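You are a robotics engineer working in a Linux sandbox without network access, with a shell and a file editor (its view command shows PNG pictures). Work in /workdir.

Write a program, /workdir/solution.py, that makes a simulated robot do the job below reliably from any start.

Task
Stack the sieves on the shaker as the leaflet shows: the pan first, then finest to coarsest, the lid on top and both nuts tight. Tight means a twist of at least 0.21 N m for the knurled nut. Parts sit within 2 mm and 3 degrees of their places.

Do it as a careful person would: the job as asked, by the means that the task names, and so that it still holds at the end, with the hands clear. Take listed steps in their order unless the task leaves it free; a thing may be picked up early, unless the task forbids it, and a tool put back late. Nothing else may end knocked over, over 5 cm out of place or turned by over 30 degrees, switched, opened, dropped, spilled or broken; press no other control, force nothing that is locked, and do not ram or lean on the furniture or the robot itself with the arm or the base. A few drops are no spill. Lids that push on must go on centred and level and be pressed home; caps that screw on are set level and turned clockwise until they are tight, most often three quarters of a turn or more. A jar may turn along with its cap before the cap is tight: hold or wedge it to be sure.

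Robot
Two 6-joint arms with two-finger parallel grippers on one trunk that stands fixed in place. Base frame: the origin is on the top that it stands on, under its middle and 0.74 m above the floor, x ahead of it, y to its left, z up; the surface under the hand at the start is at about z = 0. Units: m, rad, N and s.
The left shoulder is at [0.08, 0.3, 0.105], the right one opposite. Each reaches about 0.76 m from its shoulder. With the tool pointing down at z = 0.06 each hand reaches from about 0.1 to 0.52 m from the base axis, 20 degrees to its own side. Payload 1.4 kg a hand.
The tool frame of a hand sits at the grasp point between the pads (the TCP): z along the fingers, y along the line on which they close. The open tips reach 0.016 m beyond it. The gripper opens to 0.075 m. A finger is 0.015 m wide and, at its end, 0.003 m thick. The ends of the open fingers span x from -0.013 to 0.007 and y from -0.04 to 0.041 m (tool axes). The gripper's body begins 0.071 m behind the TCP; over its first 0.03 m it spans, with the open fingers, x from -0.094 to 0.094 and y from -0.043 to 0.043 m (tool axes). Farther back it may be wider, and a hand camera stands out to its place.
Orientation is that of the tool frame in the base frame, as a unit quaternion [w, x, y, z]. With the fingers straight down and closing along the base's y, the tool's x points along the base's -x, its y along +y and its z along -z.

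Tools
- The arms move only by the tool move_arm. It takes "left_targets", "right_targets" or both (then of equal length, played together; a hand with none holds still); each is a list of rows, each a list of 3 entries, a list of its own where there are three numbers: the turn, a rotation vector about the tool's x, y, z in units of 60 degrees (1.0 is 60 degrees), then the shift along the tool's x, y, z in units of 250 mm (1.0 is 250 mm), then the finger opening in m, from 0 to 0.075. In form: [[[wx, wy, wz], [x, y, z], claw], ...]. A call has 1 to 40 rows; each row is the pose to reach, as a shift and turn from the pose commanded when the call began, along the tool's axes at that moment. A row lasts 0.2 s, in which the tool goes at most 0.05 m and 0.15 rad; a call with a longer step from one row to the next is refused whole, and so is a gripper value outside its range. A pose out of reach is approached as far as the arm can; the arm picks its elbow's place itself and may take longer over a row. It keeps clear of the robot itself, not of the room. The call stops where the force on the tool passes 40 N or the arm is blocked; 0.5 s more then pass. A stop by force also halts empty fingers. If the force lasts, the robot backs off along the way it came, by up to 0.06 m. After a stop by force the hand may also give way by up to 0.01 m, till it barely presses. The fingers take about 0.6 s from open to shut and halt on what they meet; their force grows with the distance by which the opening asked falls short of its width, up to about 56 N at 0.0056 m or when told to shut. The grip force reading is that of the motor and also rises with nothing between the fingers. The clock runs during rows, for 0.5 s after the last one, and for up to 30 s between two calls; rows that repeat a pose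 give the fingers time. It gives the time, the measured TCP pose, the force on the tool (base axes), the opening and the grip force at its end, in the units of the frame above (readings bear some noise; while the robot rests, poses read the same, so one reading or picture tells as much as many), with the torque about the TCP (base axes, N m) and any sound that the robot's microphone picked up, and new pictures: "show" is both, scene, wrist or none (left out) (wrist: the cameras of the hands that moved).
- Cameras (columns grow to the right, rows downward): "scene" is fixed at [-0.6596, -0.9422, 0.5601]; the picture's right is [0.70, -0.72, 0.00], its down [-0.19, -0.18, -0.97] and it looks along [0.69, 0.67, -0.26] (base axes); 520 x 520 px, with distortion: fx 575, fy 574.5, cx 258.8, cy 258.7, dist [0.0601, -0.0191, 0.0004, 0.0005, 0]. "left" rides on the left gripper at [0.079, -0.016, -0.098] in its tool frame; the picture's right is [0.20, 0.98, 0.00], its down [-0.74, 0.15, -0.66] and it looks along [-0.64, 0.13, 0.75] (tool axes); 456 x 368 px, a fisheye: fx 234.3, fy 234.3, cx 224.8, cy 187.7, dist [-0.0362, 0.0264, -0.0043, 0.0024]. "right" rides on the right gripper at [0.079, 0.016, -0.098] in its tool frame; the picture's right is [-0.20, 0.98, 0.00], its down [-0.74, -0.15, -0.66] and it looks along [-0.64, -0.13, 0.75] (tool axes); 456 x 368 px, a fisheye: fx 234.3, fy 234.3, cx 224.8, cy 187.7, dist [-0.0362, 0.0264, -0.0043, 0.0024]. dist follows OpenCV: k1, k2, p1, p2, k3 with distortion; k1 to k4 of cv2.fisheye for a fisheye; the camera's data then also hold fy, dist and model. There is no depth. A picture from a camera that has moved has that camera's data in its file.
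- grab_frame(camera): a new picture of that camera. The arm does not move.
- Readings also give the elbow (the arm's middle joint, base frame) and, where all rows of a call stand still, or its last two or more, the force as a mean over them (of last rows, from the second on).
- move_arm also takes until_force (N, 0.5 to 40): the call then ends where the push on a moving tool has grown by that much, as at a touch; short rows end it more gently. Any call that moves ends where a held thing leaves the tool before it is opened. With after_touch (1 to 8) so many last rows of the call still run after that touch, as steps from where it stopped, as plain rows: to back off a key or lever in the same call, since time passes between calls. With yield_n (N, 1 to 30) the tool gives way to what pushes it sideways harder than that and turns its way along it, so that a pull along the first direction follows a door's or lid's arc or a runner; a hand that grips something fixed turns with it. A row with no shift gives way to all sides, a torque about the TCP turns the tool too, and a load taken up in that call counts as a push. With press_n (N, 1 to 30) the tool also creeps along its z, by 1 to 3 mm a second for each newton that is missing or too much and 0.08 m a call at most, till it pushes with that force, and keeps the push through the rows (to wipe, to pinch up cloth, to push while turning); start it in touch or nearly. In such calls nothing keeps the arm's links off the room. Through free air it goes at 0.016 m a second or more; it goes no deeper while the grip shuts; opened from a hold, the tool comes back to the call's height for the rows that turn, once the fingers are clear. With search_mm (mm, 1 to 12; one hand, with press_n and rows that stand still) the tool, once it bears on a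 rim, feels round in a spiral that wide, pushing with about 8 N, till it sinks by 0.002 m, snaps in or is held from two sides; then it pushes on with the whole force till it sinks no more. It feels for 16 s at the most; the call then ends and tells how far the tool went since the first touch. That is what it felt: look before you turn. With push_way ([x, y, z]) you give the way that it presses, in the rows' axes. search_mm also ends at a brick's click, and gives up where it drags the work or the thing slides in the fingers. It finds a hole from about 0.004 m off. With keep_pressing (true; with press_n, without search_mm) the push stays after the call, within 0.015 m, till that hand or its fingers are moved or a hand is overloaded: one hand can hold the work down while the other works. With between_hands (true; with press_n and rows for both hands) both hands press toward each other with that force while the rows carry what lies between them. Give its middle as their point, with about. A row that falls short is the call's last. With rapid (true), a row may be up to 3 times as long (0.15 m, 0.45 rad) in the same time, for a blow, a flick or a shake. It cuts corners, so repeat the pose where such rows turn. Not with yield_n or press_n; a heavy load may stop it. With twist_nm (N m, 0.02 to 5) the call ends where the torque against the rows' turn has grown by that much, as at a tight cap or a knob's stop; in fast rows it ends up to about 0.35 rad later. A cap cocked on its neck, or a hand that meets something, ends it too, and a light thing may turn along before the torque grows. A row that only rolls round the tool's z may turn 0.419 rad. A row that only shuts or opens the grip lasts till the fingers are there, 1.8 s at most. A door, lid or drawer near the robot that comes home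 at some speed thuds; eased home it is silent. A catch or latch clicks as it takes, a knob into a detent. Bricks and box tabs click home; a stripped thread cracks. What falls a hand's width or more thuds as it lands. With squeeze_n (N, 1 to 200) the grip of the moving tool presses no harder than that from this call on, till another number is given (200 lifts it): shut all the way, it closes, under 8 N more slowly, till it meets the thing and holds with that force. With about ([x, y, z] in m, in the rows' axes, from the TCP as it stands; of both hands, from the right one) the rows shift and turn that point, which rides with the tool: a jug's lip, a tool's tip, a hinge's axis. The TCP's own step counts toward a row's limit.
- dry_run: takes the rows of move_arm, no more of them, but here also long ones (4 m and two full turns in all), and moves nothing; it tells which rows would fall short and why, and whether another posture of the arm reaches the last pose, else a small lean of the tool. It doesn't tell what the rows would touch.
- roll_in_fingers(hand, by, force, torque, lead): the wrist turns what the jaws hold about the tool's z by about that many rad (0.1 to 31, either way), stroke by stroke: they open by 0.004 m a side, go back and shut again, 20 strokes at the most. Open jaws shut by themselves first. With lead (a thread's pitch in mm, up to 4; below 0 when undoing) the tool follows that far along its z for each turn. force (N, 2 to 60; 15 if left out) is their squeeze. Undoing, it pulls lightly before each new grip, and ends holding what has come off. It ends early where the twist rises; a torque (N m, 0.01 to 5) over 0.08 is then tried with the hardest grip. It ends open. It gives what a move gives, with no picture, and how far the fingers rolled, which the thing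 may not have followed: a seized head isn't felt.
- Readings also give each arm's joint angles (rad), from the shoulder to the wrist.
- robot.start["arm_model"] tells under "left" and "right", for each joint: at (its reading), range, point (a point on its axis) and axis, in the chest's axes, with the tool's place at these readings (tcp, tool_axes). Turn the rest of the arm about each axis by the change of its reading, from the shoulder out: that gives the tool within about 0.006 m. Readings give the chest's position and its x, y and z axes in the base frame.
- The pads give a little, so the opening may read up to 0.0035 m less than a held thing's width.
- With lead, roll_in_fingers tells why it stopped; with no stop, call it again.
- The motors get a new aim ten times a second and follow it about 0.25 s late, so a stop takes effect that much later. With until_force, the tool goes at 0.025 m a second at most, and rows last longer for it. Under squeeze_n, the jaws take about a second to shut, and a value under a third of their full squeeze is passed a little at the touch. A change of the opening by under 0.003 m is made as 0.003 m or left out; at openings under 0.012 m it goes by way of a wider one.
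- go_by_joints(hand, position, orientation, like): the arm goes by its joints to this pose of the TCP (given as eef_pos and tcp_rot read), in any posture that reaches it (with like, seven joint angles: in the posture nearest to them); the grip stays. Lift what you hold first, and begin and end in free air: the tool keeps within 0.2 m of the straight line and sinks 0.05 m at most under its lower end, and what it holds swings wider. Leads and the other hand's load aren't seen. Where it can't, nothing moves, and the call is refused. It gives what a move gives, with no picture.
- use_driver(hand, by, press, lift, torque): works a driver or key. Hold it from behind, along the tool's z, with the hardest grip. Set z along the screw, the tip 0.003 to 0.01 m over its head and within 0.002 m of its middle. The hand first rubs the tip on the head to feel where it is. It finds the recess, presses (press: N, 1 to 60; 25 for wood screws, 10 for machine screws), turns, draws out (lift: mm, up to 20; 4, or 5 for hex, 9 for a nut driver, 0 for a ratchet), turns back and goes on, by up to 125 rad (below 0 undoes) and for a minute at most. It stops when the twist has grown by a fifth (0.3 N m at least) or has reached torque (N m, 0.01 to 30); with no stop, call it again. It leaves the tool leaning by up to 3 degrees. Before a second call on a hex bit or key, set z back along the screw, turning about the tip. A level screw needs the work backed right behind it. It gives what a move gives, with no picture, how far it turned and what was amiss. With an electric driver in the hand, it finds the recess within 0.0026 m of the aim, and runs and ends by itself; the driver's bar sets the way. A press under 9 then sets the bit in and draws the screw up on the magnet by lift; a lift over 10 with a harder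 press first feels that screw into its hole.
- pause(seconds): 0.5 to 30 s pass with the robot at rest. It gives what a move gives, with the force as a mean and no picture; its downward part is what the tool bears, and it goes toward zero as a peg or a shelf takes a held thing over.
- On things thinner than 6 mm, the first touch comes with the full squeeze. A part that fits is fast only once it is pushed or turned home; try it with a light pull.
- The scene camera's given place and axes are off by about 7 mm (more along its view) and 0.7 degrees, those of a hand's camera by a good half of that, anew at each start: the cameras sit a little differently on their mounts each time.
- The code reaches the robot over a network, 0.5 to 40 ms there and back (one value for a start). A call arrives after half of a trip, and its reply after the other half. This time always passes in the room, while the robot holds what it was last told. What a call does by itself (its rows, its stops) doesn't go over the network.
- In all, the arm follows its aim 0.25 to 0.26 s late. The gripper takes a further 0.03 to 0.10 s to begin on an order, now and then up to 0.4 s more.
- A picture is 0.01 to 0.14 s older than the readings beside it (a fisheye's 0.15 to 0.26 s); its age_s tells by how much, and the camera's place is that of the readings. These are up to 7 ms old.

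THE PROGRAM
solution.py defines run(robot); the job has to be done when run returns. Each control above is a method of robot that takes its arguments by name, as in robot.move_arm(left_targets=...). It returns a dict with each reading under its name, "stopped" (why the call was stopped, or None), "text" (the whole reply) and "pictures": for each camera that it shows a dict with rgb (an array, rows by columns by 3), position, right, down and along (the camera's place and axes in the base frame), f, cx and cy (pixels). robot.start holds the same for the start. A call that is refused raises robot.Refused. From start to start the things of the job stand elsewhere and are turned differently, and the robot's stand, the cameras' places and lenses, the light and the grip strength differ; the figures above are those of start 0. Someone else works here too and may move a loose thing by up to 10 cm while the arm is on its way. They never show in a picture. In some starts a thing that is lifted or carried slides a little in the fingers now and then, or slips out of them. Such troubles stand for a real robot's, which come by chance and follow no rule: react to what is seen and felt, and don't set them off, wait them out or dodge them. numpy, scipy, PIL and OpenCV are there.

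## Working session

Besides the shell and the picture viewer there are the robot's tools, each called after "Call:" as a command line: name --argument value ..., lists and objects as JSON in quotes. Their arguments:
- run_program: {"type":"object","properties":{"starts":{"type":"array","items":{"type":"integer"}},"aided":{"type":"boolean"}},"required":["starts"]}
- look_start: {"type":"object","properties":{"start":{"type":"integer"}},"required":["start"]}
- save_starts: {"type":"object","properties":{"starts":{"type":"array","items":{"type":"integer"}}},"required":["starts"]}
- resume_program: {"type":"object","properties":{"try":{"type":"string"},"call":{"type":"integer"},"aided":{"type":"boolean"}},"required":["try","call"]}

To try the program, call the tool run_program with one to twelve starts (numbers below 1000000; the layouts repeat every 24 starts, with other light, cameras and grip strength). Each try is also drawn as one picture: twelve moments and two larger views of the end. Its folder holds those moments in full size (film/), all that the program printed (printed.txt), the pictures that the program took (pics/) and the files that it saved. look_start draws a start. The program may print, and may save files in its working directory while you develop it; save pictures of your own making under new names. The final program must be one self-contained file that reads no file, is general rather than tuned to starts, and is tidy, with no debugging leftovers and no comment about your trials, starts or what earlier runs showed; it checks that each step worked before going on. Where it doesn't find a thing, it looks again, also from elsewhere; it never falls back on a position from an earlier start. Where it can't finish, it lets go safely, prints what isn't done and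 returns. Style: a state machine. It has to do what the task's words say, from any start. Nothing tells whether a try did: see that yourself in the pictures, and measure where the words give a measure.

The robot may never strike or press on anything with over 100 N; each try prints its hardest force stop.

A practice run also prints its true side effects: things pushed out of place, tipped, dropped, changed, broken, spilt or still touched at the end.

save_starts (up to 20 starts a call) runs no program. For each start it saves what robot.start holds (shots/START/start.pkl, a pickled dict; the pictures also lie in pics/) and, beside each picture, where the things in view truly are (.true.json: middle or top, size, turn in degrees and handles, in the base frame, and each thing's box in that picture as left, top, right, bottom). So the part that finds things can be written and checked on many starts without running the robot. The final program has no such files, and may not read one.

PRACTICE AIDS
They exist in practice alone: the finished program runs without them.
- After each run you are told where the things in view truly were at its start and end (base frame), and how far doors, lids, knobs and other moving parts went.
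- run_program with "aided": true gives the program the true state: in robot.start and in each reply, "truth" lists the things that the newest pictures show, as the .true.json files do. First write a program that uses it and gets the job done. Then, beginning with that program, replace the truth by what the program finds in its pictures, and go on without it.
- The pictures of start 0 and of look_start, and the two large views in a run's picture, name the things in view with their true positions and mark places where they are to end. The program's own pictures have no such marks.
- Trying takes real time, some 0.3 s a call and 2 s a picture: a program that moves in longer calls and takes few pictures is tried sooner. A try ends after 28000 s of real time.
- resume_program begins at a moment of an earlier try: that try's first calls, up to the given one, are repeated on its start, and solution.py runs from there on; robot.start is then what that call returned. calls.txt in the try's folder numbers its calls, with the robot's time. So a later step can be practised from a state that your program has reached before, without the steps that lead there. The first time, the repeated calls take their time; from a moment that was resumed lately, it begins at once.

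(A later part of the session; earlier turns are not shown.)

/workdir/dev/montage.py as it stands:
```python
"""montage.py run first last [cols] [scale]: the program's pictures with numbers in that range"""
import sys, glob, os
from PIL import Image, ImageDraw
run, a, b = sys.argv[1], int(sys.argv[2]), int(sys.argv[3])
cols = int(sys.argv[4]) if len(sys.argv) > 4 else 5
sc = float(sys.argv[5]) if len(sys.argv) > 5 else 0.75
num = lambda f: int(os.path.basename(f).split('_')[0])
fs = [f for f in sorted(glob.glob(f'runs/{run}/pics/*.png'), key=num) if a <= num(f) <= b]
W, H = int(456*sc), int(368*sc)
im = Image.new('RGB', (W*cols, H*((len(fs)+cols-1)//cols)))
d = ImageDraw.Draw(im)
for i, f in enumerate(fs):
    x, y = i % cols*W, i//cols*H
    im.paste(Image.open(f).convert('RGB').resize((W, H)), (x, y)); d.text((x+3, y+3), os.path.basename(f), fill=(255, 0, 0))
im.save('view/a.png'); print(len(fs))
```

View /workdir/view/a.png

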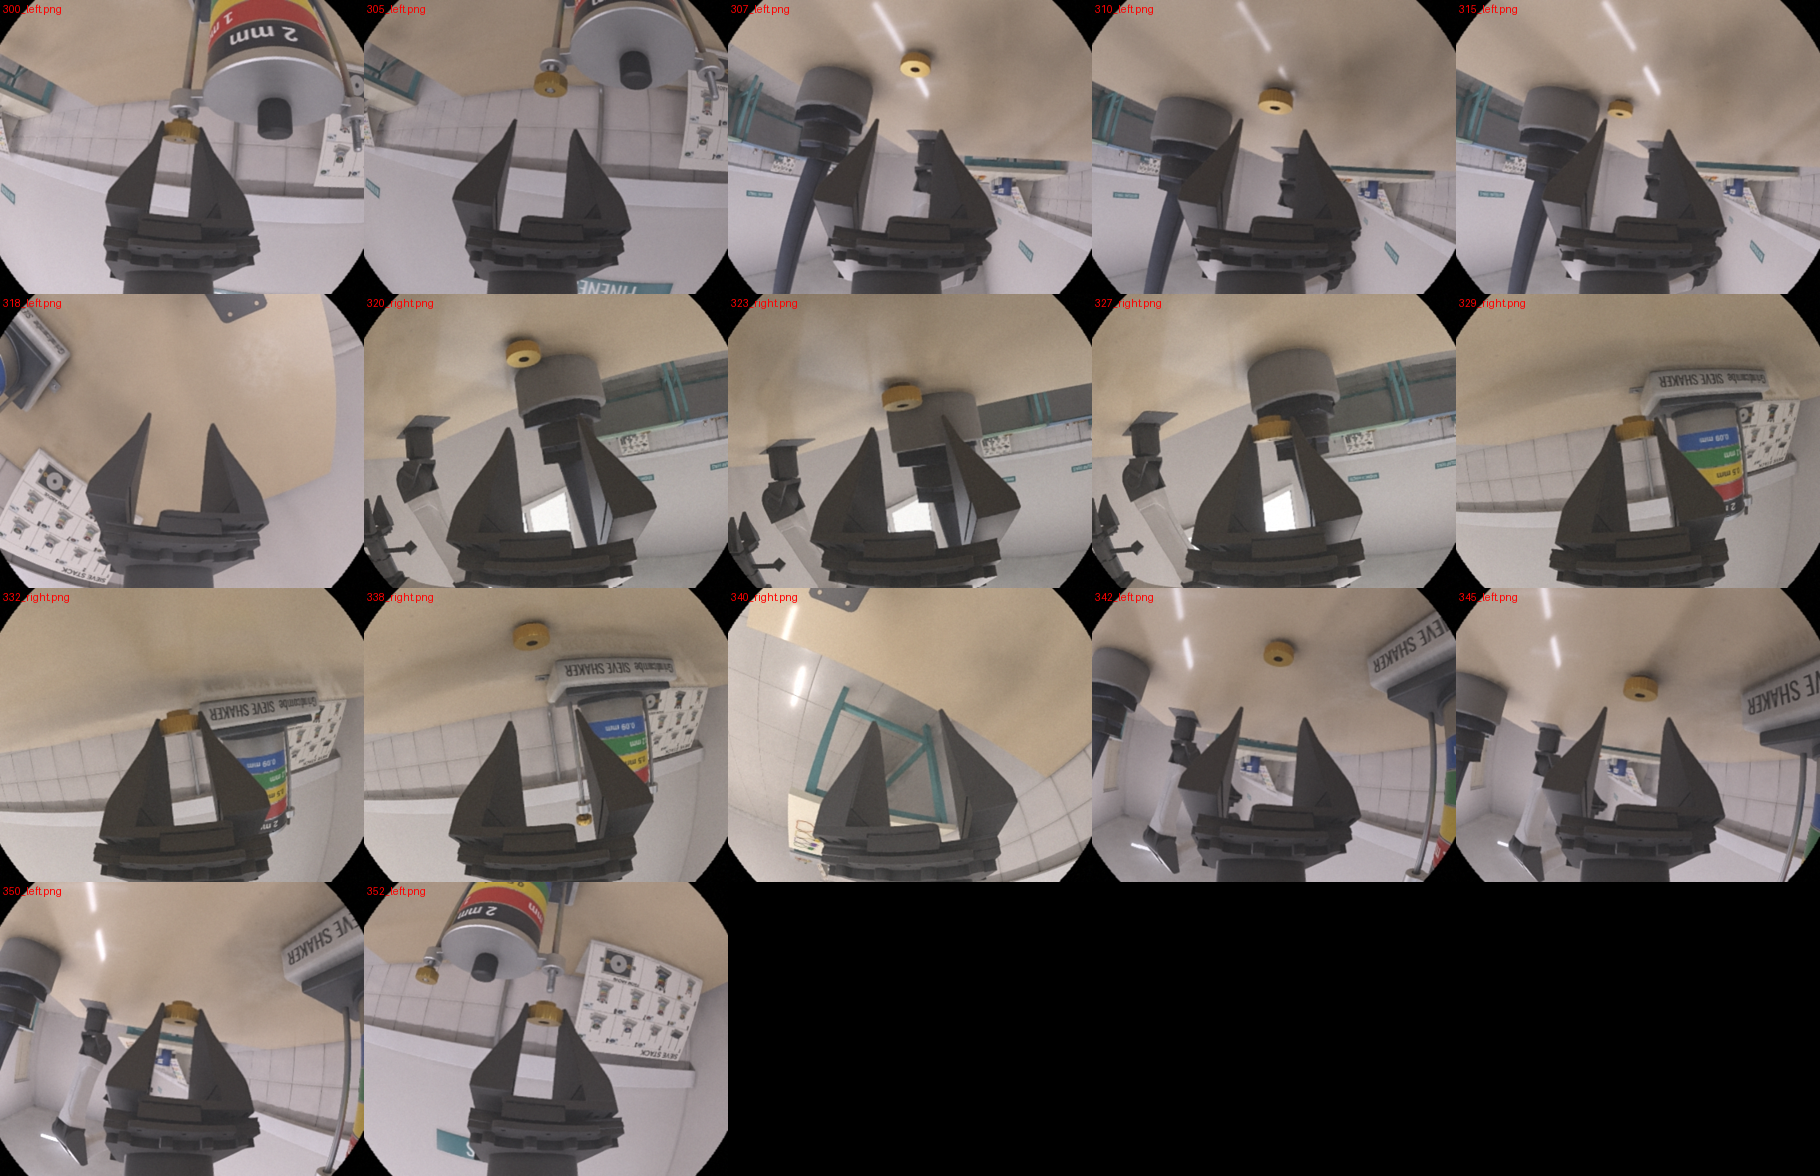

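Call:
run_program --starts '[84,85,86,87,88,89,90,91,92,93,94,95]'

```text
start 84: the program ran to its end; ended at 1168 s after 467 calls; force stops 0; side effects: none; picture: runs/035_start84/film.png
truly, at the start (base frame, m): sieve pan middle [0.353, -0.238, 0.017], turned -180.0 degrees; blue sieve middle [0.208, 0.447, 0.017], turned -44.0 degrees; green sieve middle [0.307, 0.014, 0.017], turned 152.0 degrees; yellow sieve middle [0.417, 0.597, 0.017], turned 112.0 degrees; red sieve middle [0.165, 0.609, 0.017], turned -123.0 degrees; black sieve middle [0.374, 0.422, 0.017], turned 73.0 degrees; clamp lid middle [0.494, -0.102, 0.019], turned 8.0 degrees; knurled nut middle [0.227, 0.281, 0.008], turned 108.0 degrees; knurled nut middle [0.141, 0.166, 0.008], turned 111.0 degrees
truly, at the end (base frame, m): sieve pan middle [0.368, 0.21, 0.064], turned -179.0 degrees; blue sieve middle [0.369, 0.21, 0.09], turned 163.0 degrees; green sieve middle [0.369, 0.21, 0.116], turned 152.0 degrees; yellow sieve middle [0.369, 0.21, 0.142], turned 53.0 degrees; clamp lid middle [0.368, 0.21, 0.224], turned 90.0 degrees; knurled nut middle [0.368, 0.28, 0.235], turned -162.0 degrees; knurled nut middle [0.368, 0.14, 0.234], turned -151.0 degrees
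The pan is in its place.
The blue sieve is in its place.
The green sieve is in its place.
The yellow sieve is in its place.
The red sieve is in its place.
The black sieve is in its place.
The lid is in its place.
The first nut is in its place.
The second nut is in its place.
The sieves are stacked, and the lid is clamped.

start 85: the program ran to its end; ended at 1243 s after 491 calls; force stops 0; side effects: none; picture: runs/035_start85/film.png
truly, at the start (base frame, m): sieve pan middle [0.325, -0.258, 0.017], turned -109.0 degrees; blue sieve middle [0.269, 0.285, 0.017], turned 167.0 degrees; green sieve middle [0.163, 0.037, 0.017], turned -24.0 degrees; yellow sieve middle [0.393, 0.47, 0.017], turned -156.0 degrees; red sieve middle [0.185, 0.49, 0.017], turned -121.0 degrees; black sieve middle [0.408, 0.324, 0.017], turned 11.0 degrees; clamp lid middle [0.537, -0.159, 0.019], turned 39.0 degrees; knurled nut middle [0.144, 0.212, 0.008], turned -143.0 degrees; knurled nut middle [0.349, -0.05, 0.008], turned -79.0 degrees; leaflet middle [0.671, 0.442, 0.133], turned -90.0 degrees
truly, at the end (base frame, m): sieve pan middle [0.369, 0.11, 0.064], turned -105.0 degrees; blue sieve middle [0.369, 0.11, 0.09], turned 172.0 degrees; green sieve middle [0.368, 0.11, 0.116], turned -93.0 degrees; yellow sieve middle [0.368, 0.11, 0.142], turned 141.0 degrees; red sieve middle [0.368, 0.109, 0.168], turned 76.0 degrees; black sieve middle [0.368, 0.11, 0.194], turned 14.0 degrees; clamp lid middle [0.368, 0.11, 0.224], turned 90.0 degrees; knurled nut middle [0.368, 0.04, 0.234], turned 2.0 degrees; knurled nut middle [0.368, 0.18, 0.235], turned -54.0 degrees
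The pan is in its place.
The blue sieve is in its place.
The green sieve is in its place.
The yellow sieve is in its place.
The red sieve is in its place.
The black sieve is in its place.
The lid is in its place.
The second nut is in its place.
The first nut is in its place.
The sieves are stacked, and the lid is clamped.

start 86: the program ran to its end; ended at 1177 s after 456 calls; force stops 0; side effects: none; picture: runs/035_start86/film.png
truly, at the start (base frame, m): sieve pan middle [0.349, -0.276, 0.017], turned -36.0 degrees; blue sieve middle [0.199, 0.2, 0.017], turned 84.0 degrees; green sieve middle [0.19, -0.008, 0.017], turned -10.0 degrees; yellow sieve middle [0.408, 0.316, 0.017], turned -150.0 degrees; red sieve middle [0.192, 0.394, 0.017], turned 88.0 degrees; black sieve middle [0.524, 0.046, 0.017], turned 110.0 degrees; clamp lid middle [0.525, -0.301, 0.019], turned -99.0 degrees; knurled nut middle [0.296, -0.164, 0.008], turned 154.0 degrees; knurled nut middle [0.156, 0.103, 0.008], turned -42.0 degrees; leaflet middle [0.652, 0.341, 0.133], turned -92.0 degrees
truly, at the end (base frame, m): sieve pan middle [0.368, 0.01, 0.064], turned -32.0 degrees; blue sieve middle [0.368, 0.01, 0.09], turned -1.0 degrees; green sieve middle [0.368, 0.01, 0.116], turned 6.0 degrees; yellow sieve middle [0.368, 0.01, 0.142], turned 97.0 degrees; red sieve middle [0.368, 0.01, 0.168], turned -40.0 degrees; black sieve middle [0.368, 0.01, 0.194], turned 103.0 degrees; clamp lid middle [0.368, 0.01, 0.224], turned -90.0 degrees; knurled nut middle [0.368, -0.06, 0.235], turned 177.0 degrees; knurled nut middle [0.368, 0.08, 0.234], turned -79.0 degrees
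The pan is in its place.
The blue sieve is in its place.
The green sieve is in its place.
The yellow sieve is in its place.
The red sieve is in its place.
The black sieve is in its place.
The lid is in its place.
The first nut is in its place.
The second nut is in its place.
The sieves are stacked, and the lid is clamped.

start 87: the program ran to its end; ended at 961 s after 435 calls; force stops 0; side effects: none; picture: runs/035_start87/film.png
truly, at the start (base frame, m): sieve pan middle [0.237, -0.051, 0.017], turned 95.0 degrees; blue sieve middle [0.131, 0.462, 0.017], turned 83.0 degrees; green sieve middle [0.294, 0.113, 0.017], turned 5.0 degrees; yellow sieve middle [0.411, 0.534, 0.017], turned 11.0 degrees; red sieve middle [0.176, 0.621, 0.017], turned -120.0 degrees; black sieve middle [0.529, 0.354, 0.017], turned 180.0 degrees; clamp lid middle [0.459, 0.08, 0.019], turned -101.0 degrees; knurled nut middle [0.175, 0.312, 0.008], turned 168.0 degrees; knurled nut middle [0.21, 0.203, 0.008], turned -179.0 degrees
truly, at the end (base frame, m): sieve pan middle [0.368, 0.31, 0.064], turned 118.0 degrees; blue sieve middle [0.369, 0.31, 0.09], turned -85.0 degrees; green sieve middle [0.369, 0.31, 0.116], turned 39.0 degrees; yellow sieve middle [0.369, 0.31, 0.142], turned 19.0 degrees; red sieve middle [0.369, 0.31, 0.168], turned -120.0 degrees; black sieve middle [0.368, 0.31, 0.194], turned -107.0 degrees; clamp lid middle [0.367, 0.31, 0.224], turned -90.0 degrees; knurled nut middle [0.783, -0.034, 0.014], turned 163.0 degrees; knurled nut middle [0.368, 0.38, 0.242], turned 156.0 degrees
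The pan is in its place.
Setback in lift: stopped in row 9 (left hand): the held thing left the tool; the commanded pose is now the measured one.
The blue sieve is in its place.
The green sieve is in its place.
The yellow sieve is in its place.
The red sieve is in its place.
The black sieve is in its place.
The lid is in its place.
The first nut is in its place.
Setback in carry: stopped in row 7 (left hand): the held thing left the tool; the commanded pose is now the measured one.
Setback in carry: stopped in row 7 (left hand): the held thing left the tool; the commanded pose is now the measured one.
The second nut is nowhere to be seen.
Not done: the second nut is not in its place; the first nut is not tight; the second nut is not tight.

start 88: the program ran to its end; ended at 1327 s after 518 calls; force stops 0; side effects: none; picture: runs/035_start88/film.png
truly, at the start (base frame, m): sieve pan middle [0.23, -0.358, 0.017], turned -20.0 degrees; blue sieve middle [0.204, 0.103, 0.017], turned 134.0 degrees; green sieve middle [0.163, -0.161, 0.017], turned -102.0 degrees; yellow sieve middle [0.449, 0.26, 0.017], turned -19.0 degrees; red sieve middle [0.268, 0.285, 0.017], turned -14.0 degrees; black sieve middle [0.481, 0.081, 0.017], turned -14.0 degrees; clamp lid middle [0.495, -0.376, 0.019], turned 139.0 degrees; knurled nut middle [0.493, -0.1, 0.008], turned -122.0 degrees; knurled nut middle [0.339, -0.237, 0.008], turned -119.0 degrees; leaflet middle [0.667, 0.24, 0.133], turned -90.0 degrees
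truly, at the end (base frame, m): yellow sieve middle [0.367, -0.09, 0.142], turned -106.0 degrees; red sieve middle [0.367, -0.09, 0.168], turned -109.0 degrees; black sieve middle [0.368, -0.09, 0.194], turned -10.0 degrees; clamp lid middle [0.368, -0.09, 0.224], turned -90.0 degrees
Setback in carry: stopped in row 14 (right hand): the held thing left the tool; the commanded pose is now the measured one.
The pan is in its place.
The blue sieve is in its place.
The green sieve is in its place.
The yellow sieve is in its place.
The red sieve is in its place.
The black sieve is in its place.
The lid is in its place.
The second nut is in its place.
The first nut is in its place.
The sieves are stacked, and the lid is clamped.

start 89: the program ran to its end; ended at 1182 s after 474 calls; force stops 0; side effects: none; picture: runs/035_start89/film.png
truly, at the start (base frame, m): sieve pan middle [0.337, -0.008, 0.017], turned 93.0 degrees; blue sieve middle [0.533, 0.254, 0.017], turned 123.0 degrees; green sieve middle [0.142, 0.123, 0.017], turned 9.0 degrees; yellow sieve middle [0.43, 0.489, 0.017], turned -16.0 degrees; red sieve middle [0.273, 0.388, 0.017], turned -106.0 degrees; black sieve middle [0.114, 0.535, 0.017], turned 165.0 degrees; clamp lid middle [0.518, -0.066, 0.019], turned -140.0 degrees; knurled nut middle [0.203, 0.277, 0.008], turned 87.0 degrees; knurled nut middle [0.257, 0.292, 0.008], turned 14.0 degrees; leaflet middle [0.666, 0.556, 0.133], turned -90.0 degrees
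truly, at the end (base frame, m): sieve pan middle [0.368, 0.21, 0.064], turned 94.0 degrees; blue sieve middle [0.368, 0.21, 0.09], turned 28.0 degrees; green sieve middle [0.368, 0.21, 0.116], turned 166.0 degrees; yellow sieve middle [0.368, 0.209, 0.142], turned -124.0 degrees; red sieve middle [0.368, 0.21, 0.168], turned -110.0 degrees; black sieve middle [0.368, 0.21, 0.194], turned -13.0 degrees; clamp lid middle [0.368, 0.21, 0.224], turned -90.0 degrees; knurled nut middle [0.368, 0.14, 0.234], turned -107.0 degrees
The pan is in its place.
The blue sieve is in its place.
The green sieve is in its place.
The yellow sieve is in its place.
The red sieve is in its place.
The black sieve is in its place.
The lid is in its place.
The first nut is in its place.
The second nut is in its place.
The sieves are stacked, and the lid is clamped.

start 90: the program ran to its end; ended at 1145 s after 451 calls; force stops 0; side effects: none; picture: runs/035_start90/film.png
truly, at the start (base frame, m): sieve pan middle [0.285, -0.371, 0.017], turned 101.0 degrees; blue sieve middle [0.231, 0.12, 0.017], turned -10.0 degrees; green sieve middle [0.391, -0.19, 0.017], turned -83.0 degrees; yellow sieve middle [0.444, 0.366, 0.017], turned 51.0 degrees; red sieve middle [0.267, 0.298, 0.017], turned 125.0 degrees; black sieve middle [0.438, 0.199, 0.017], turned -61.0 degrees; clamp lid middle [0.565, -0.179, 0.019], turned -59.0 degrees; knurled nut middle [0.493, 0.042, 0.008], turned -126.0 degrees; knurled nut middle [0.193, -0.111, 0.008], turned 110.0 degrees; leaflet middle [0.642, 0.346, 0.133], turned -91.0 degrees
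truly, at the end (base frame, m): sieve pan middle [0.368, 0.01, 0.064], turned -155.0 degrees; blue sieve middle [0.368, 0.01, 0.09], turned -11.0 degrees; green sieve middle [0.368, 0.01, 0.116], turned -86.0 degrees; yellow sieve middle [0.368, 0.01, 0.142], turned 41.0 degrees; red sieve middle [0.368, 0.01, 0.168], turned 6.0 degrees; black sieve middle [0.368, 0.01, 0.194], turned -60.0 degrees; clamp lid middle [0.368, 0.01, 0.224], turned -90.0 degrees; knurled nut middle [0.368, -0.06, 0.234], turned 178.0 degrees; knurled nut middle [0.368, 0.08, 0.234], turned 176.0 degrees
The pan is in its place.
The blue sieve is in its place.
The green sieve is in its place.
The yellow sieve is in its place.
The red sieve is in its place.
The black sieve is in its place.
The lid is in its place.
The first nut is in its place.
The second nut is in its place.
The sieves are stacked, and the lid is clamped.

start 91: the program ran to its end; ended at 1198 s after 464 calls; force stops 0; side effects: none; picture: runs/035_start91/film.png
truly, at the start (base frame, m): sieve pan middle [0.269, -0.37, 0.017], turned -60.0 degrees; blue sieve middle [0.299, 0.187, 0.017], turned -15.0 degrees; green sieve middle [0.381, -0.2, 0.017], turned -170.0 degrees; yellow sieve middle [0.49, 0.384, 0.017], turned 99.0 degrees; red sieve middle [0.239, 0.422, 0.017], turned 26.0 degrees; black sieve middle [0.489, 0.238, 0.017], turned -91.0 degrees; clamp lid middle [0.581, -0.254, 0.019], turned 35.0 degrees; knurled nut middle [0.172, 0.059, 0.008], turned 160.0 degrees; knurled nut middle [0.143, 0.162, 0.008], turned 78.0 degrees; leaflet middle [0.667, 0.399, 0.133], turned -91.0 degrees
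truly, at the end (base frame, m): sieve pan middle [0.368, 0.01, 0.064], turned 48.0 degrees; blue sieve middle [0.368, 0.01, 0.09], turned -34.0 degrees; green sieve middle [0.368, 0.01, 0.116], turned -172.0 degrees; yellow sieve middle [0.368, 0.01, 0.142], turned 74.0 degrees; red sieve middle [0.368, 0.01, 0.168], turned -122.0 degrees; black sieve middle [0.368, 0.01, 0.194], turned -92.0 degrees; clamp lid middle [0.368, 0.01, 0.224], turned 90.0 degrees; knurled nut middle [0.368, 0.08, 0.234], turned 71.0 degrees; knurled nut middle [0.368, -0.06, 0.235], turned 33.0 degrees
The pan is in its place.
The blue sieve is in its place.
The green sieve is in its place.
The yellow sieve is in its place.
The red sieve is in its place.
The black sieve is in its place.
The lid is in its place.
The first nut is in its place.
The second nut is in its place.
The sieves are stacked, and the lid is clamped.

start 92: the program ran to its end; ended at 1144 s after 454 calls; force stops 0; side effects: none; picture: runs/035_start92/film.png
truly, at the start (base frame, m): sieve pan middle [0.264, -0.26, 0.017], turned 147.0 degrees; blue sieve middle [0.506, 0.114, 0.017], turned -135.0 degrees; green sieve middle [0.272, -0.078, 0.017], turned 13.0 degrees; yellow sieve middle [0.453, 0.493, 0.017], turned -151.0 degrees; red sieve middle [0.169, 0.462, 0.017], turned 33.0 degrees; black sieve middle [0.381, 0.327, 0.017], turned -15.0 degrees; clamp lid middle [0.458, -0.195, 0.019], turned 117.0 degrees; knurled nut middle [0.157, 0.02, 0.008], turned -97.0 degrees; knurled nut middle [0.178, 0.079, 0.008], turned 1.0 degrees; leaflet middle [0.661, 0.432, 0.133], turned -90.0 degrees
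truly, at the end (base frame, m): sieve pan middle [0.368, 0.11, 0.064], turned -123.0 degrees; blue sieve middle [0.368, 0.11, 0.09], turned -39.0 degrees; green sieve middle [0.368, 0.11, 0.116], turned 12.0 degrees; yellow sieve middle [0.367, 0.11, 0.142], turned 155.0 degrees; red sieve middle [0.367, 0.11, 0.168], turned -136.0 degrees; black sieve middle [0.368, 0.11, 0.194], turned -15.0 degrees; clamp lid middle [0.367, 0.11, 0.224], turned 90.0 degrees; knurled nut middle [0.368, 0.18, 0.234], turned -147.0 degrees; knurled nut middle [0.368, 0.04, 0.234], turned 64.0 degrees
The pan is in its place.
The blue sieve is in its place.
The green sieve is in its place.
The yellow sieve is in its place.
The red sieve is in its place.
The black sieve is in its place.
The lid is in its place.
The first nut is in its place.
The second nut is in its place.
The sieves are stacked, and the lid is clamped.

start 93: the program ran to its end; ended at 1302 s after 485 calls; force stops 0; side effects: none; picture: runs/035_start93/film.png
truly, at the start (base frame, m): sieve pan middle [0.165, -0.464, 0.017], turned 70.0 degrees; blue sieve middle [0.157, -0.065, 0.017], turned -162.0 degrees; green sieve middle [0.298, -0.297, 0.017], turned 167.0 degrees; yellow sieve middle [0.39, 0.352, 0.017], turned -54.0 degrees; red sieve middle [0.295, 0.146, 0.017], turned 176.0 degrees; black sieve middle [0.451, 0.074, 0.017], turned 81.0 degrees; clamp lid middle [0.529, -0.267, 0.019], turned -157.0 degrees; knurled nut middle [0.512, -0.03, 0.008], turned -45.0 degrees; knurled nut middle [0.227, -0.2, 0.008], turned -108.0 degrees; leaflet middle [0.631, 0.255, 0.133], turned -88.0 degrees
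truly, at the end (base frame, m): green sieve middle [0.369, -0.09, 0.116], turned -126.0 degrees; yellow sieve middle [0.369, -0.09, 0.142], turned 177.0 degrees
The pan is in its place.
The blue sieve is in its place.
The green sieve is in its place.
The yellow sieve is in its place.
The red sieve is in its place.
The black sieve is in its place.
Setback in lift: stopped in row 9 (right hand): the held thing left the tool; the commanded pose is now the measured one.
The lid is in its place.
The first nut is in its place.
The second nut is in its place.
The sieves are stacked, and the lid is clamped.

start 94: the program ran to its end; ended at 1326 s after 519 calls; force stops 0; side effects: none; picture: runs/035_start94/film.png
truly, at the start (base frame, m): sieve pan middle [0.243, -0.232, 0.017], turned -134.0 degrees; blue sieve middle [0.212, 0.239, 0.017], turned -71.0 degrees; green sieve middle [0.186, -0.016, 0.017], turned 95.0 degrees; yellow sieve middle [0.454, 0.468, 0.017], turned -171.0 degrees; red sieve middle [0.21, 0.415, 0.017], turned -31.0 degrees; black sieve middle [0.424, 0.312, 0.017], turned 46.0 degrees; clamp lid middle [0.424, -0.199, 0.019], turned 123.0 degrees; knurled nut middle [0.162, 0.079, 0.008], turned -44.0 degrees; knurled nut middle [0.515, -0.02, 0.008], turned 73.0 degrees; leaflet middle [0.664, 0.419, 0.133], turned -89.0 degrees
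truly, at the end (base frame, m): sieve pan middle [0.368, 0.11, 0.064], turned -39.0 degrees; blue sieve middle [0.369, 0.11, 0.09], turned -173.0 degrees; green sieve middle [0.369, 0.11, 0.116], turned 32.0 degrees; yellow sieve middle [0.368, 0.11, 0.142], turned 129.0 degrees; red sieve middle [0.368, 0.109, 0.168], turned 175.0 degrees; black sieve middle [0.368, 0.11, 0.194], turned 46.0 degrees; clamp lid middle [0.368, 0.11, 0.224], turned 90.0 degrees; knurled nut middle [0.368, 0.18, 0.235], turned -16.0 degrees; knurled nut middle [0.368, 0.04, 0.234], turned -30.0 degrees
The pan is in its place.
The blue sieve is in its place.
The green sieve is in its place.
The yellow sieve is in its place.
The red sieve is in its place.
The black sieve is in its place.
Setback in lift: stopped in row 9 (left hand): the arm was blocked; the commanded pose is now the measured one.
The lid is in its place.
Setback in lift: stopped in row 6 (left hand): the held thing left the tool; the commanded pose is now the measured one.
Setback in carry: stopped in row 8 (left hand): the held thing left the tool; the commanded pose is now the measured one.
The second nut is in its place.
The first nut is in its place.
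The sieves are stacked, and the lid is clamped.

start 95: the program ran to its end; ended at 1384 s after 535 calls; force stops 1, the hardest at 40 N; side effects: none; picture: runs/035_start95/film.png
truly, at the start (base frame, m): sieve pan middle [0.291, -0.409, 0.017], turned 144.0 degrees; blue sieve middle [0.197, 0.197, 0.017], turned 19.0 degrees; green sieve middle [0.121, -0.115, 0.017], turned 154.0 degrees; yellow sieve middle [0.475, 0.391, 0.017], turned 100.0 degrees; red sieve middle [0.211, 0.366, 0.017], turned 52.0 degrees; black sieve middle [0.495, 0.089, 0.017], turned -84.0 degrees; clamp lid middle [0.569, -0.167, 0.019], turned 78.0 degrees; knurled nut middle [0.242, -0.141, 0.008], turned -159.0 degrees; knurled nut middle [0.24, -0.088, 0.008], turned 92.0 degrees; leaflet middle [0.67, 0.334, 0.133], turned -89.0 degrees
truly, at the end (base frame, m): sieve pan middle [0.369, 0.01, 0.064], turned -177.0 degrees; blue sieve middle [0.368, 0.01, 0.09], turned -66.0 degrees; green sieve middle [0.368, 0.01, 0.116], turned -107.0 degrees; yellow sieve middle [0.369, 0.01, 0.142], turned -15.0 degrees; red sieve middle [0.369, 0.01, 0.168], turned -80.0 degrees; black sieve middle [0.368, 0.01, 0.194], turned -103.0 degrees; clamp lid middle [0.368, 0.01, 0.224], turned 90.0 degrees; knurled nut middle [0.368, 0.08, 0.234], turned 136.0 degrees
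Setback in lift: stopped in row 6 (right hand): the held thing left the tool; the commanded pose is now the measured one.
The pan is in its place.
The blue sieve is in its place.
The green sieve is in its place.
The yellow sieve is in its place.
The red sieve is in its place.
The black sieve is in its place.
The lid is in its place.
The first nut is in its place.
Setback in lift: stopped in row 8 (right hand): the held thing left the tool; the commanded pose is now the measured one.
The second nut is in its place.
Setback in tighten: stopped in row 4 (left hand): the force on the tool passed its limit at 40 N (the readings are from after the stop); the commanded pose is now the measured one.
The sieves are stacked, and the lid is clamped.
```

```bash
cd /workdir; ls runs/035_start87/pics/*.png | sed 's/.*\///' | sort -n | tail -52 | tr '\n' ' '; echo; ls runs/035_start95/pics/*.png | sed 's/.*\///' | sort -n | tail -25 | tr '\n' ' '
```

```text
354_left.png 356_left.png 359_left.png 364_left.png 366_left.png 368_left.png 374_left.png 376_left.png 380_left.png 384_left.png 388_left.png 390_left.png 392_left.png 395_left.png 400_left.png 402_left.png 404_left.png 410_left.png 411_left.png 413_left.png 416_left.png 421_left.png 425_left.png 427_left.png 429_left.png 431_left.png 433_left.png 435_left.png 437_right.png 439_right.png 442_right.png 444_left.png 446_left.png 448_right.png 450_right.png 452_right.png 454_right.png 456_right.png 458_left.png 460_left.png 462_left.png 464_left.png 467_left.png 469_left.png 471_right.png 473_right.png 475_right.png 477_right.png 479_right.png 481_right.png 483_right.png 485_right.png 
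403_right.png 405_right.png 409_left.png 423_left.png 436_left.png 449_left.png 458_left.png 460_left.png 462_left.png 465_right.png 479_right.png 491_right.png 504_right.png 513_right.png 536_right.png 538_right.png 542_left.png 562_left.png 565_left.png 574_left.png 576_left.png 580_right.png 590_right.png 591_right.png 593_right.png 
```

```bash
cd /workdir; python dev/montage.py 035_start87 354 435 6 0.66
```

```text
28
```

View /workdir/view/a.png

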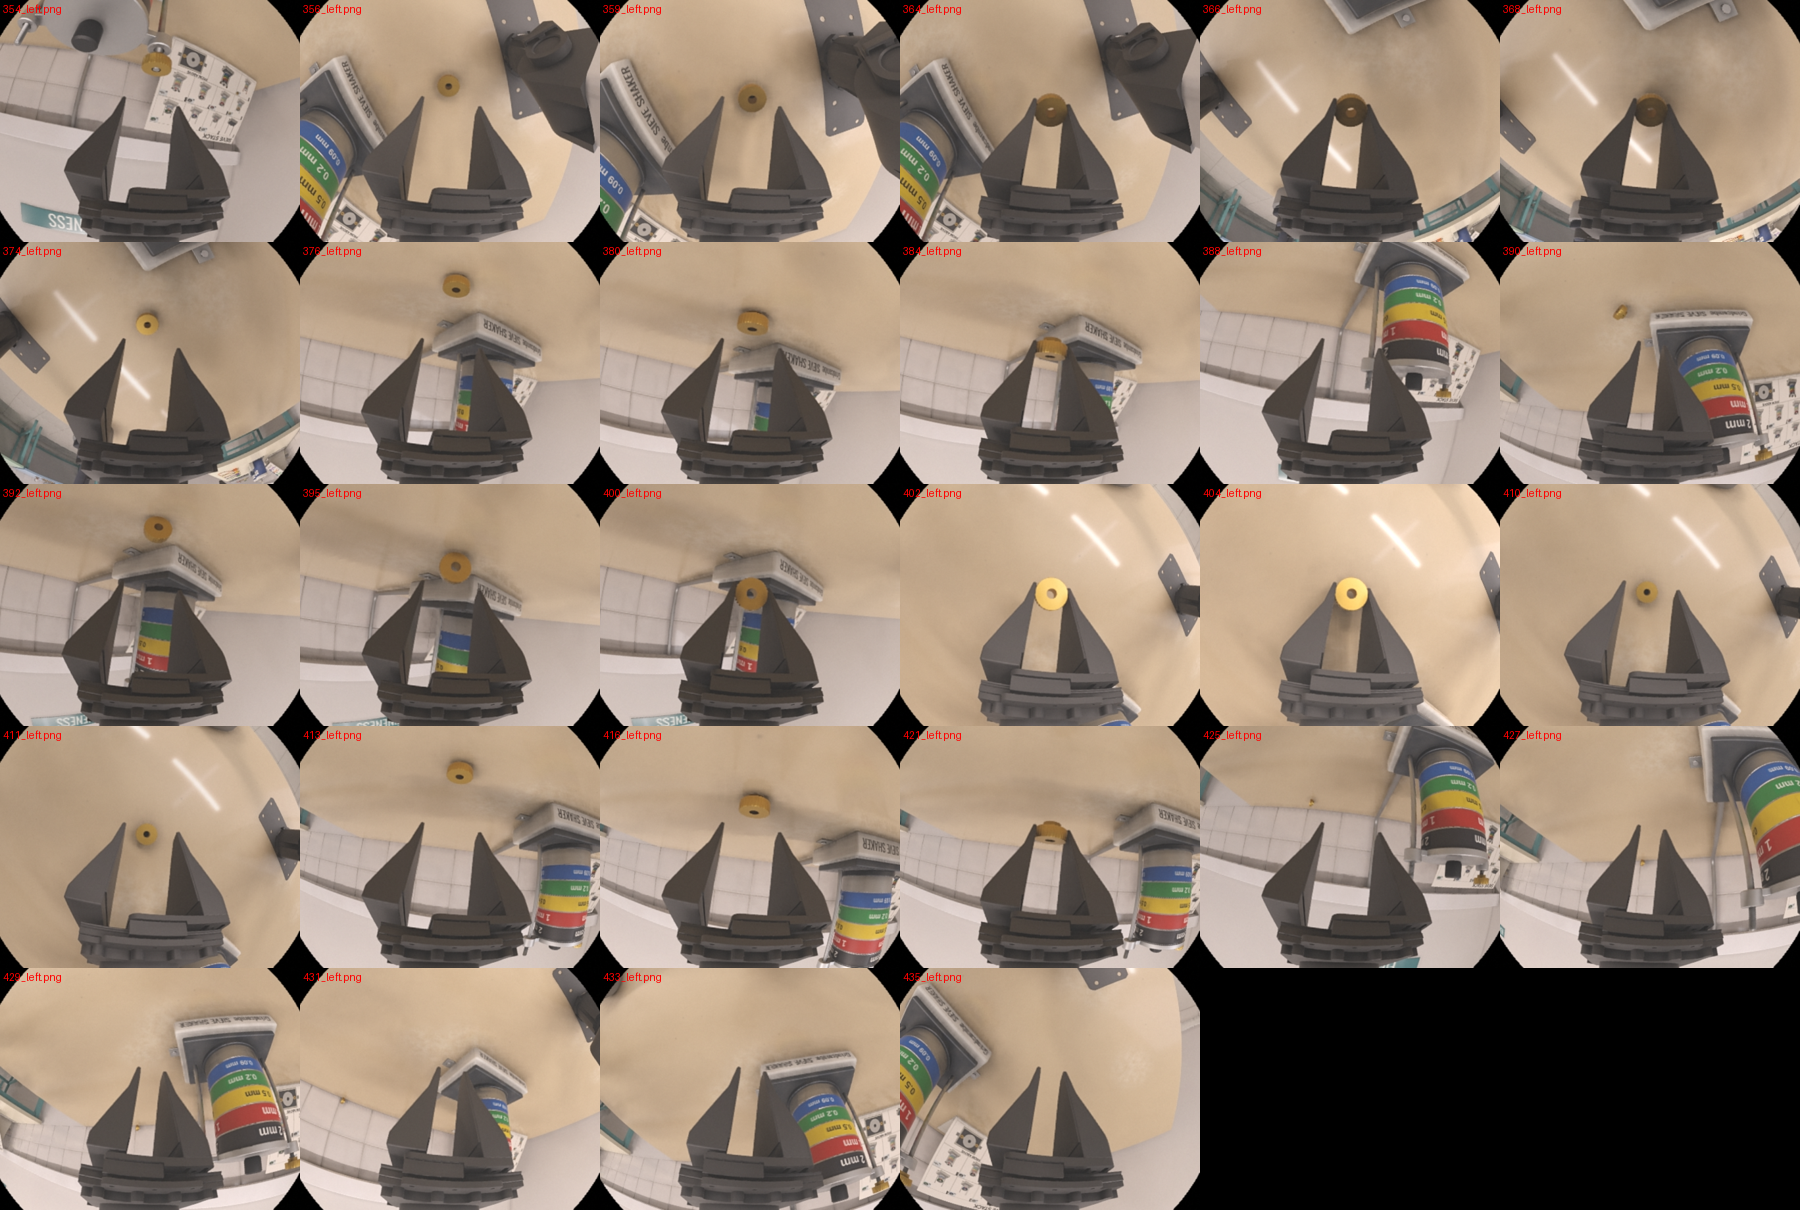

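```bash
cd /workdir; cat dev/logger.py; cat /tmp/ed.py; cat dev/make.sh; grep -n "squeeze" solution.py; sed -n 1255,1292p solution.py
```

```text
# ---- development only
import pickle,copy,time,base64,zlib
np.set_printoptions(precision=4,suppress=True,linewidth=200)
TNAME={'sieve pan':'pan','clamp lid':'lid'};TRUTH=[None];TAG=[''];NOW=[0];JOB=[None];COUNT=[0];CALLS=[0];RESUME=[None]
def dump(f,e):
    with open(f,'ab') as h: pickle.dump(e,h)
def note(*a):
    with open('notes.txt','a') as f: print(f'{NOW[0]:6.1f}',*a,file=f)
class Counting:
    def __init__(s,r): s.r=r;s.start=r.start;s.Refused=r.Refused
    def __getattr__(s,n):
        f=getattr(s.r,n)
        def g(**k):
            CALLS[0]+=1
            try: return f(**k)
            except s.Refused as e: note('REFUSED',n,str(e)[:200]);raise
        return g
_look=Eyes.look
def look(self,side,gap,wanted=(),picture=None):
    truth=self.robot.start.get('truth')
    if picture is None:
        r=self.robot.grab_frame(camera=side);picture=r['pictures'][side];truth=r.get('truth');NOW[0]=r.get('t') or NOW[0]
    W=copy.deepcopy(self.world.__dict__)
    e=dict(side=side,gap=gap,wanted=list(wanted),truth=truth,t=NOW[0],world=W,eyes={k:copy.deepcopy(v) for k,v in self.__dict__.items() if k not in('robot','world')},tag=TAG[0],
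           pic={k:(cv2.imencode('.png',v)[1].tobytes() if k=='rgb' else v) for k,v in picture.items()})
    before=set(self.lost);fits=_look(self,side,gap,wanted,picture);job=JOB[0]
    e['fits']={n:dict(f.__dict__) for n,f in fits.items()};e['after']={n:self.world.pose(n) for n in self.world.known};e['lost']=set(self.lost);e['tool']=self.world.tool(side)
    dump('log.pkl',e);TRUTH[0]=truth;s=''
    if job and job.plan and job.plan.name in self.world.known:
        n=job.plan.name;P=self.world.pose(n);t=true_thing(n,P[:3,3])
        if TAG[0] in('line_up','lower','centre','let_go','inspect'): a,b,c=job.misfit(P);o=P[:2,3]-job.target()[:2,3];s+=f' | off {1000*o[0]:.1f},{1000*o[1]:.1f} aside {1000*a:.1f} up {1000*b:.1f} lean {np.degrees(c):.1f}'
        if n in NUTS and n in job.seated: s+=f' left {[float(round(1000*job.thread_left(m),1)) for m in NUTS if m in job.seated]} lid lean {np.degrees(lean_of(self.world.pose("lid"))):.1f} z {self.world.pose("lid")[2,3]:.4f}'
        if t: s+=f" | true {np.array(t['centre'])} yaw {t['yaw']} tilt {t.get('tilt')}"
    note(f'look{COUNT[0]}',side[0],' '.join(f'{n[:3]}:{f.score:.2f}/{f.surprise:.0f}' for n,f in fits.items()),('LOST '+str(self.lost-before-set(UNNAMED))) if self.lost-before-set(UNNAMED) else '',s);COUNT[0]+=1
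    return fits
Eyes.look=look
def true_thing(name,near):
    c=[t for t in TRUTH[0] or [] if TNAME.get(t['name'],t['name'])==('knurled nut' if name in NUTS else name)]
    return min(c,key=lambda t:length(np.array(t['centre'])-near)) if c else None
_take=Arm.take_in
def take_in(self,reply):
    _take(self,reply);NOW[0]=reply.get('t') or NOW[0];TRUTH[0]=reply.get('truth') or TRUTH[0]
    dump('replies.pkl',dict({k:v for k,v in reply.items() if k!='pictures'},side=self.side,tag=TAG[0],command=self.command,tool=self.tool,call=CALLS[0]))
    if reply.get('stopped'): note('STOPPED',reply['stopped'],stance_of(self.tool))
    for line in reply['text'].split('\n'):
        if 'sound' in line or 'heard' in line or 'microphone' in line: note('SOUND',line)
Arm.take_in=take_in
_swing=Arm.swing
def swing(arm,tools,opening,**k):
    h0=stance_of(arm.tool)[3];e0=step_between(tools[0],arm.tool)[:3]*1000;st=_swing(arm,tools,opening,**k);job=JOB[0];r=arm.reply;n=job.plan.name
    if opening<.03:
        h=stance_of(arm.tool)[3];t=true_thing(n,job.world.pose(n)[:3,3]);lid=true_thing('lid',np.zeros(3))
        note(' stroke',job.strokes[n],f'gap {arm.gap} gf',r[arm.side+'_grasp_force'],f'turned {np.degrees(h0-h):.0f} left {1000*job.thread_left(n):.1f}',e0.round(1),(step_between(tools[-1],arm.tool)[:3]*1000).round(1),r[arm.side+'_ft_torque'],'STOP' if st else '',t and (t['centre'][2],t['yaw']),lid and (lid['centre'],lid['tilt']))
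    return st
Arm.swing=swing
def snapshot(job,state):
    bare=lambda o,*skip:{k:v for k,v in o.__dict__.items() if k not in('robot','world')+skip}
    return dict(call=CALLS[0],t=NOW[0],state=state,job=bare(job,'eyes','arms','arm','plan','wake'),plan=job.plan and job.plan.__dict__,side=job.arm.side,world=job.world.__dict__,eyes=bare(job.eyes),
                arms={s:dict(bare(a),reply={k:v for k,v in a.reply.items() if k not in('pictures','truth','arm_model')}) for s,a in job.arms.items()})
def traced(name):
    f=getattr(Job,name)
    def g(self):
        JOB[0]=self;TAG[0]=name;p=self.plan
        dump('snaps.pkl',snapshot(self,name))
        note('>',name,f'#{CALLS[0]}',*((p.name,p.side,f'tilt {stance_of(p.grasp)[4]:.2f} h {p.heading:.2f}->{p.place_heading:.2f} ease {p.ease:.2f}',p.rod,p.spot) if name in('approach','reach_nut') else ()))
        try: return f(self)
        except Exception as e: note('EXC',repr(e));raise
    g.__name__=name;setattr(Job,name,g)
def run(robot):
    for n in 'wake draw_back survey find choose approach take lift put_aside carry bring_over set_down line_up lower centre let_go inspect next_nut reach_nut run_down tighten leave_nut review recover retreat finish'.split():
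        if hasattr(Job,n): traced(n)
    robot=Counting(robot)
    if RESUME[0] is None: return Job(robot).run()
    S=pickle.loads(zlib.decompress(base64.b64decode(RESUME[0])));CALLS[0]=S['call'];NOW[0]=S['t'];TRUTH[0]=robot.start.get('truth')
    def no_init(self,robot,world): self.robot,self.world=robot,world
    Eyes.__init__=no_init
    start=robot.start
    robot.start=dict(S['arms'][S['side']]['reply'],**start)
    job=Job(robot);job.__dict__.update(S['job']);job.world.__dict__.update(S['world']);job.eyes.__dict__.update(S['eyes'])
    for s,a in job.arms.items(): a.__dict__.update(S['arms'][s])
    job.arm=job.arms[S['side']];job.plan=S['plan'] and Plan(**S['plan']);job.wake=getattr(job,S['state'])
    note('resumed',start.get('t'),S['t'],[(read_joints(robot.start,s)-job.world.joints[s]) for s in SIDES])
    job.run()
def sub(path, old, new, count=1):
    s=open(path).read(); assert s.count(old)>=1,(path,old[:60]); assert count!=1 or s.count(old)==1,(path,old[:60],s.count(old))
    open(path,'w').write(s.replace(old,new))
g,w,m,v,sp,e,a,p,j=[f'/workdir/dev/src/{n}.py' for n in '10_geometry 20_world 30_models 32_view 40_space 45_eyes 50_arm 60_plans 70_job'.split()]
#!/bin/sh
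# make.sh [extra files]: concatenate the modules into solution.py
cd /workdir; cat dev/src/*.py "$@" > solution.py; python -m py_compile solution.py && wc -l solution.py
1264:        self.squeeze = 200
1321:            self.take_in(self.robot.move_arm(**{self.side + '_targets': rows}, squeeze_n=self.squeeze, **options))
1331:    def grip(self, opening, squeeze=200):
1332:        self.opening, self.squeeze = opening, squeeze
1355:        self.opening, self.squeeze = opening, 200
1434:    squeeze: float
1951:        arm.grip(0, how.squeeze)


class Arm:
    """Moves one arm to true tool poses, making up for the friction and the sag of its joints."""

    def __init__(self, robot, world, side):
        self.robot, self.world, self.side = robot, world, side
        self.reply = robot.start
        self.opening = 0.075
        self.squeeze = 200
        self.droop = DROOP
        self.weight, self.weight_at = 0.0, np.zeros(3)  # of the load, and where in the tool frame it hangs
        self.command = self.joints  # joint angles that the motors aim at
        self.anchored = False  # whether that is known exactly

    @property
    def joints(self):
        return self.world.joints[self.side]

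    @property
    def tool(self):
        return self.world.tool(self.side)

    @property
    def gap(self):
        return self.reply[self.side + '_finger_gap']

    @property
    def stick(self):
        """How far each joint trails its command through friction."""
        return np.radians([0.45, 0.9 + 0.65 * np.sin(self.joints[1]), 1.15, 1.1, 0.8, 0.75])

    def sag(self, q):
        """How far each joint gives way to gravity."""
        heights = carry(forward(self.side, q + 1e-6 * np.eye(7, 6, -1)), [self.weight_at])[:, 0, 2]
        return self.droop - self.weight * (heights[1:] - heights[0]) / 1e-6 / STIFFNESS

    def take_in(self, reply):
```

```bash
cd /workdir; python dev/montage.py 035_start95 513 593 4 1
```

```text
12
```

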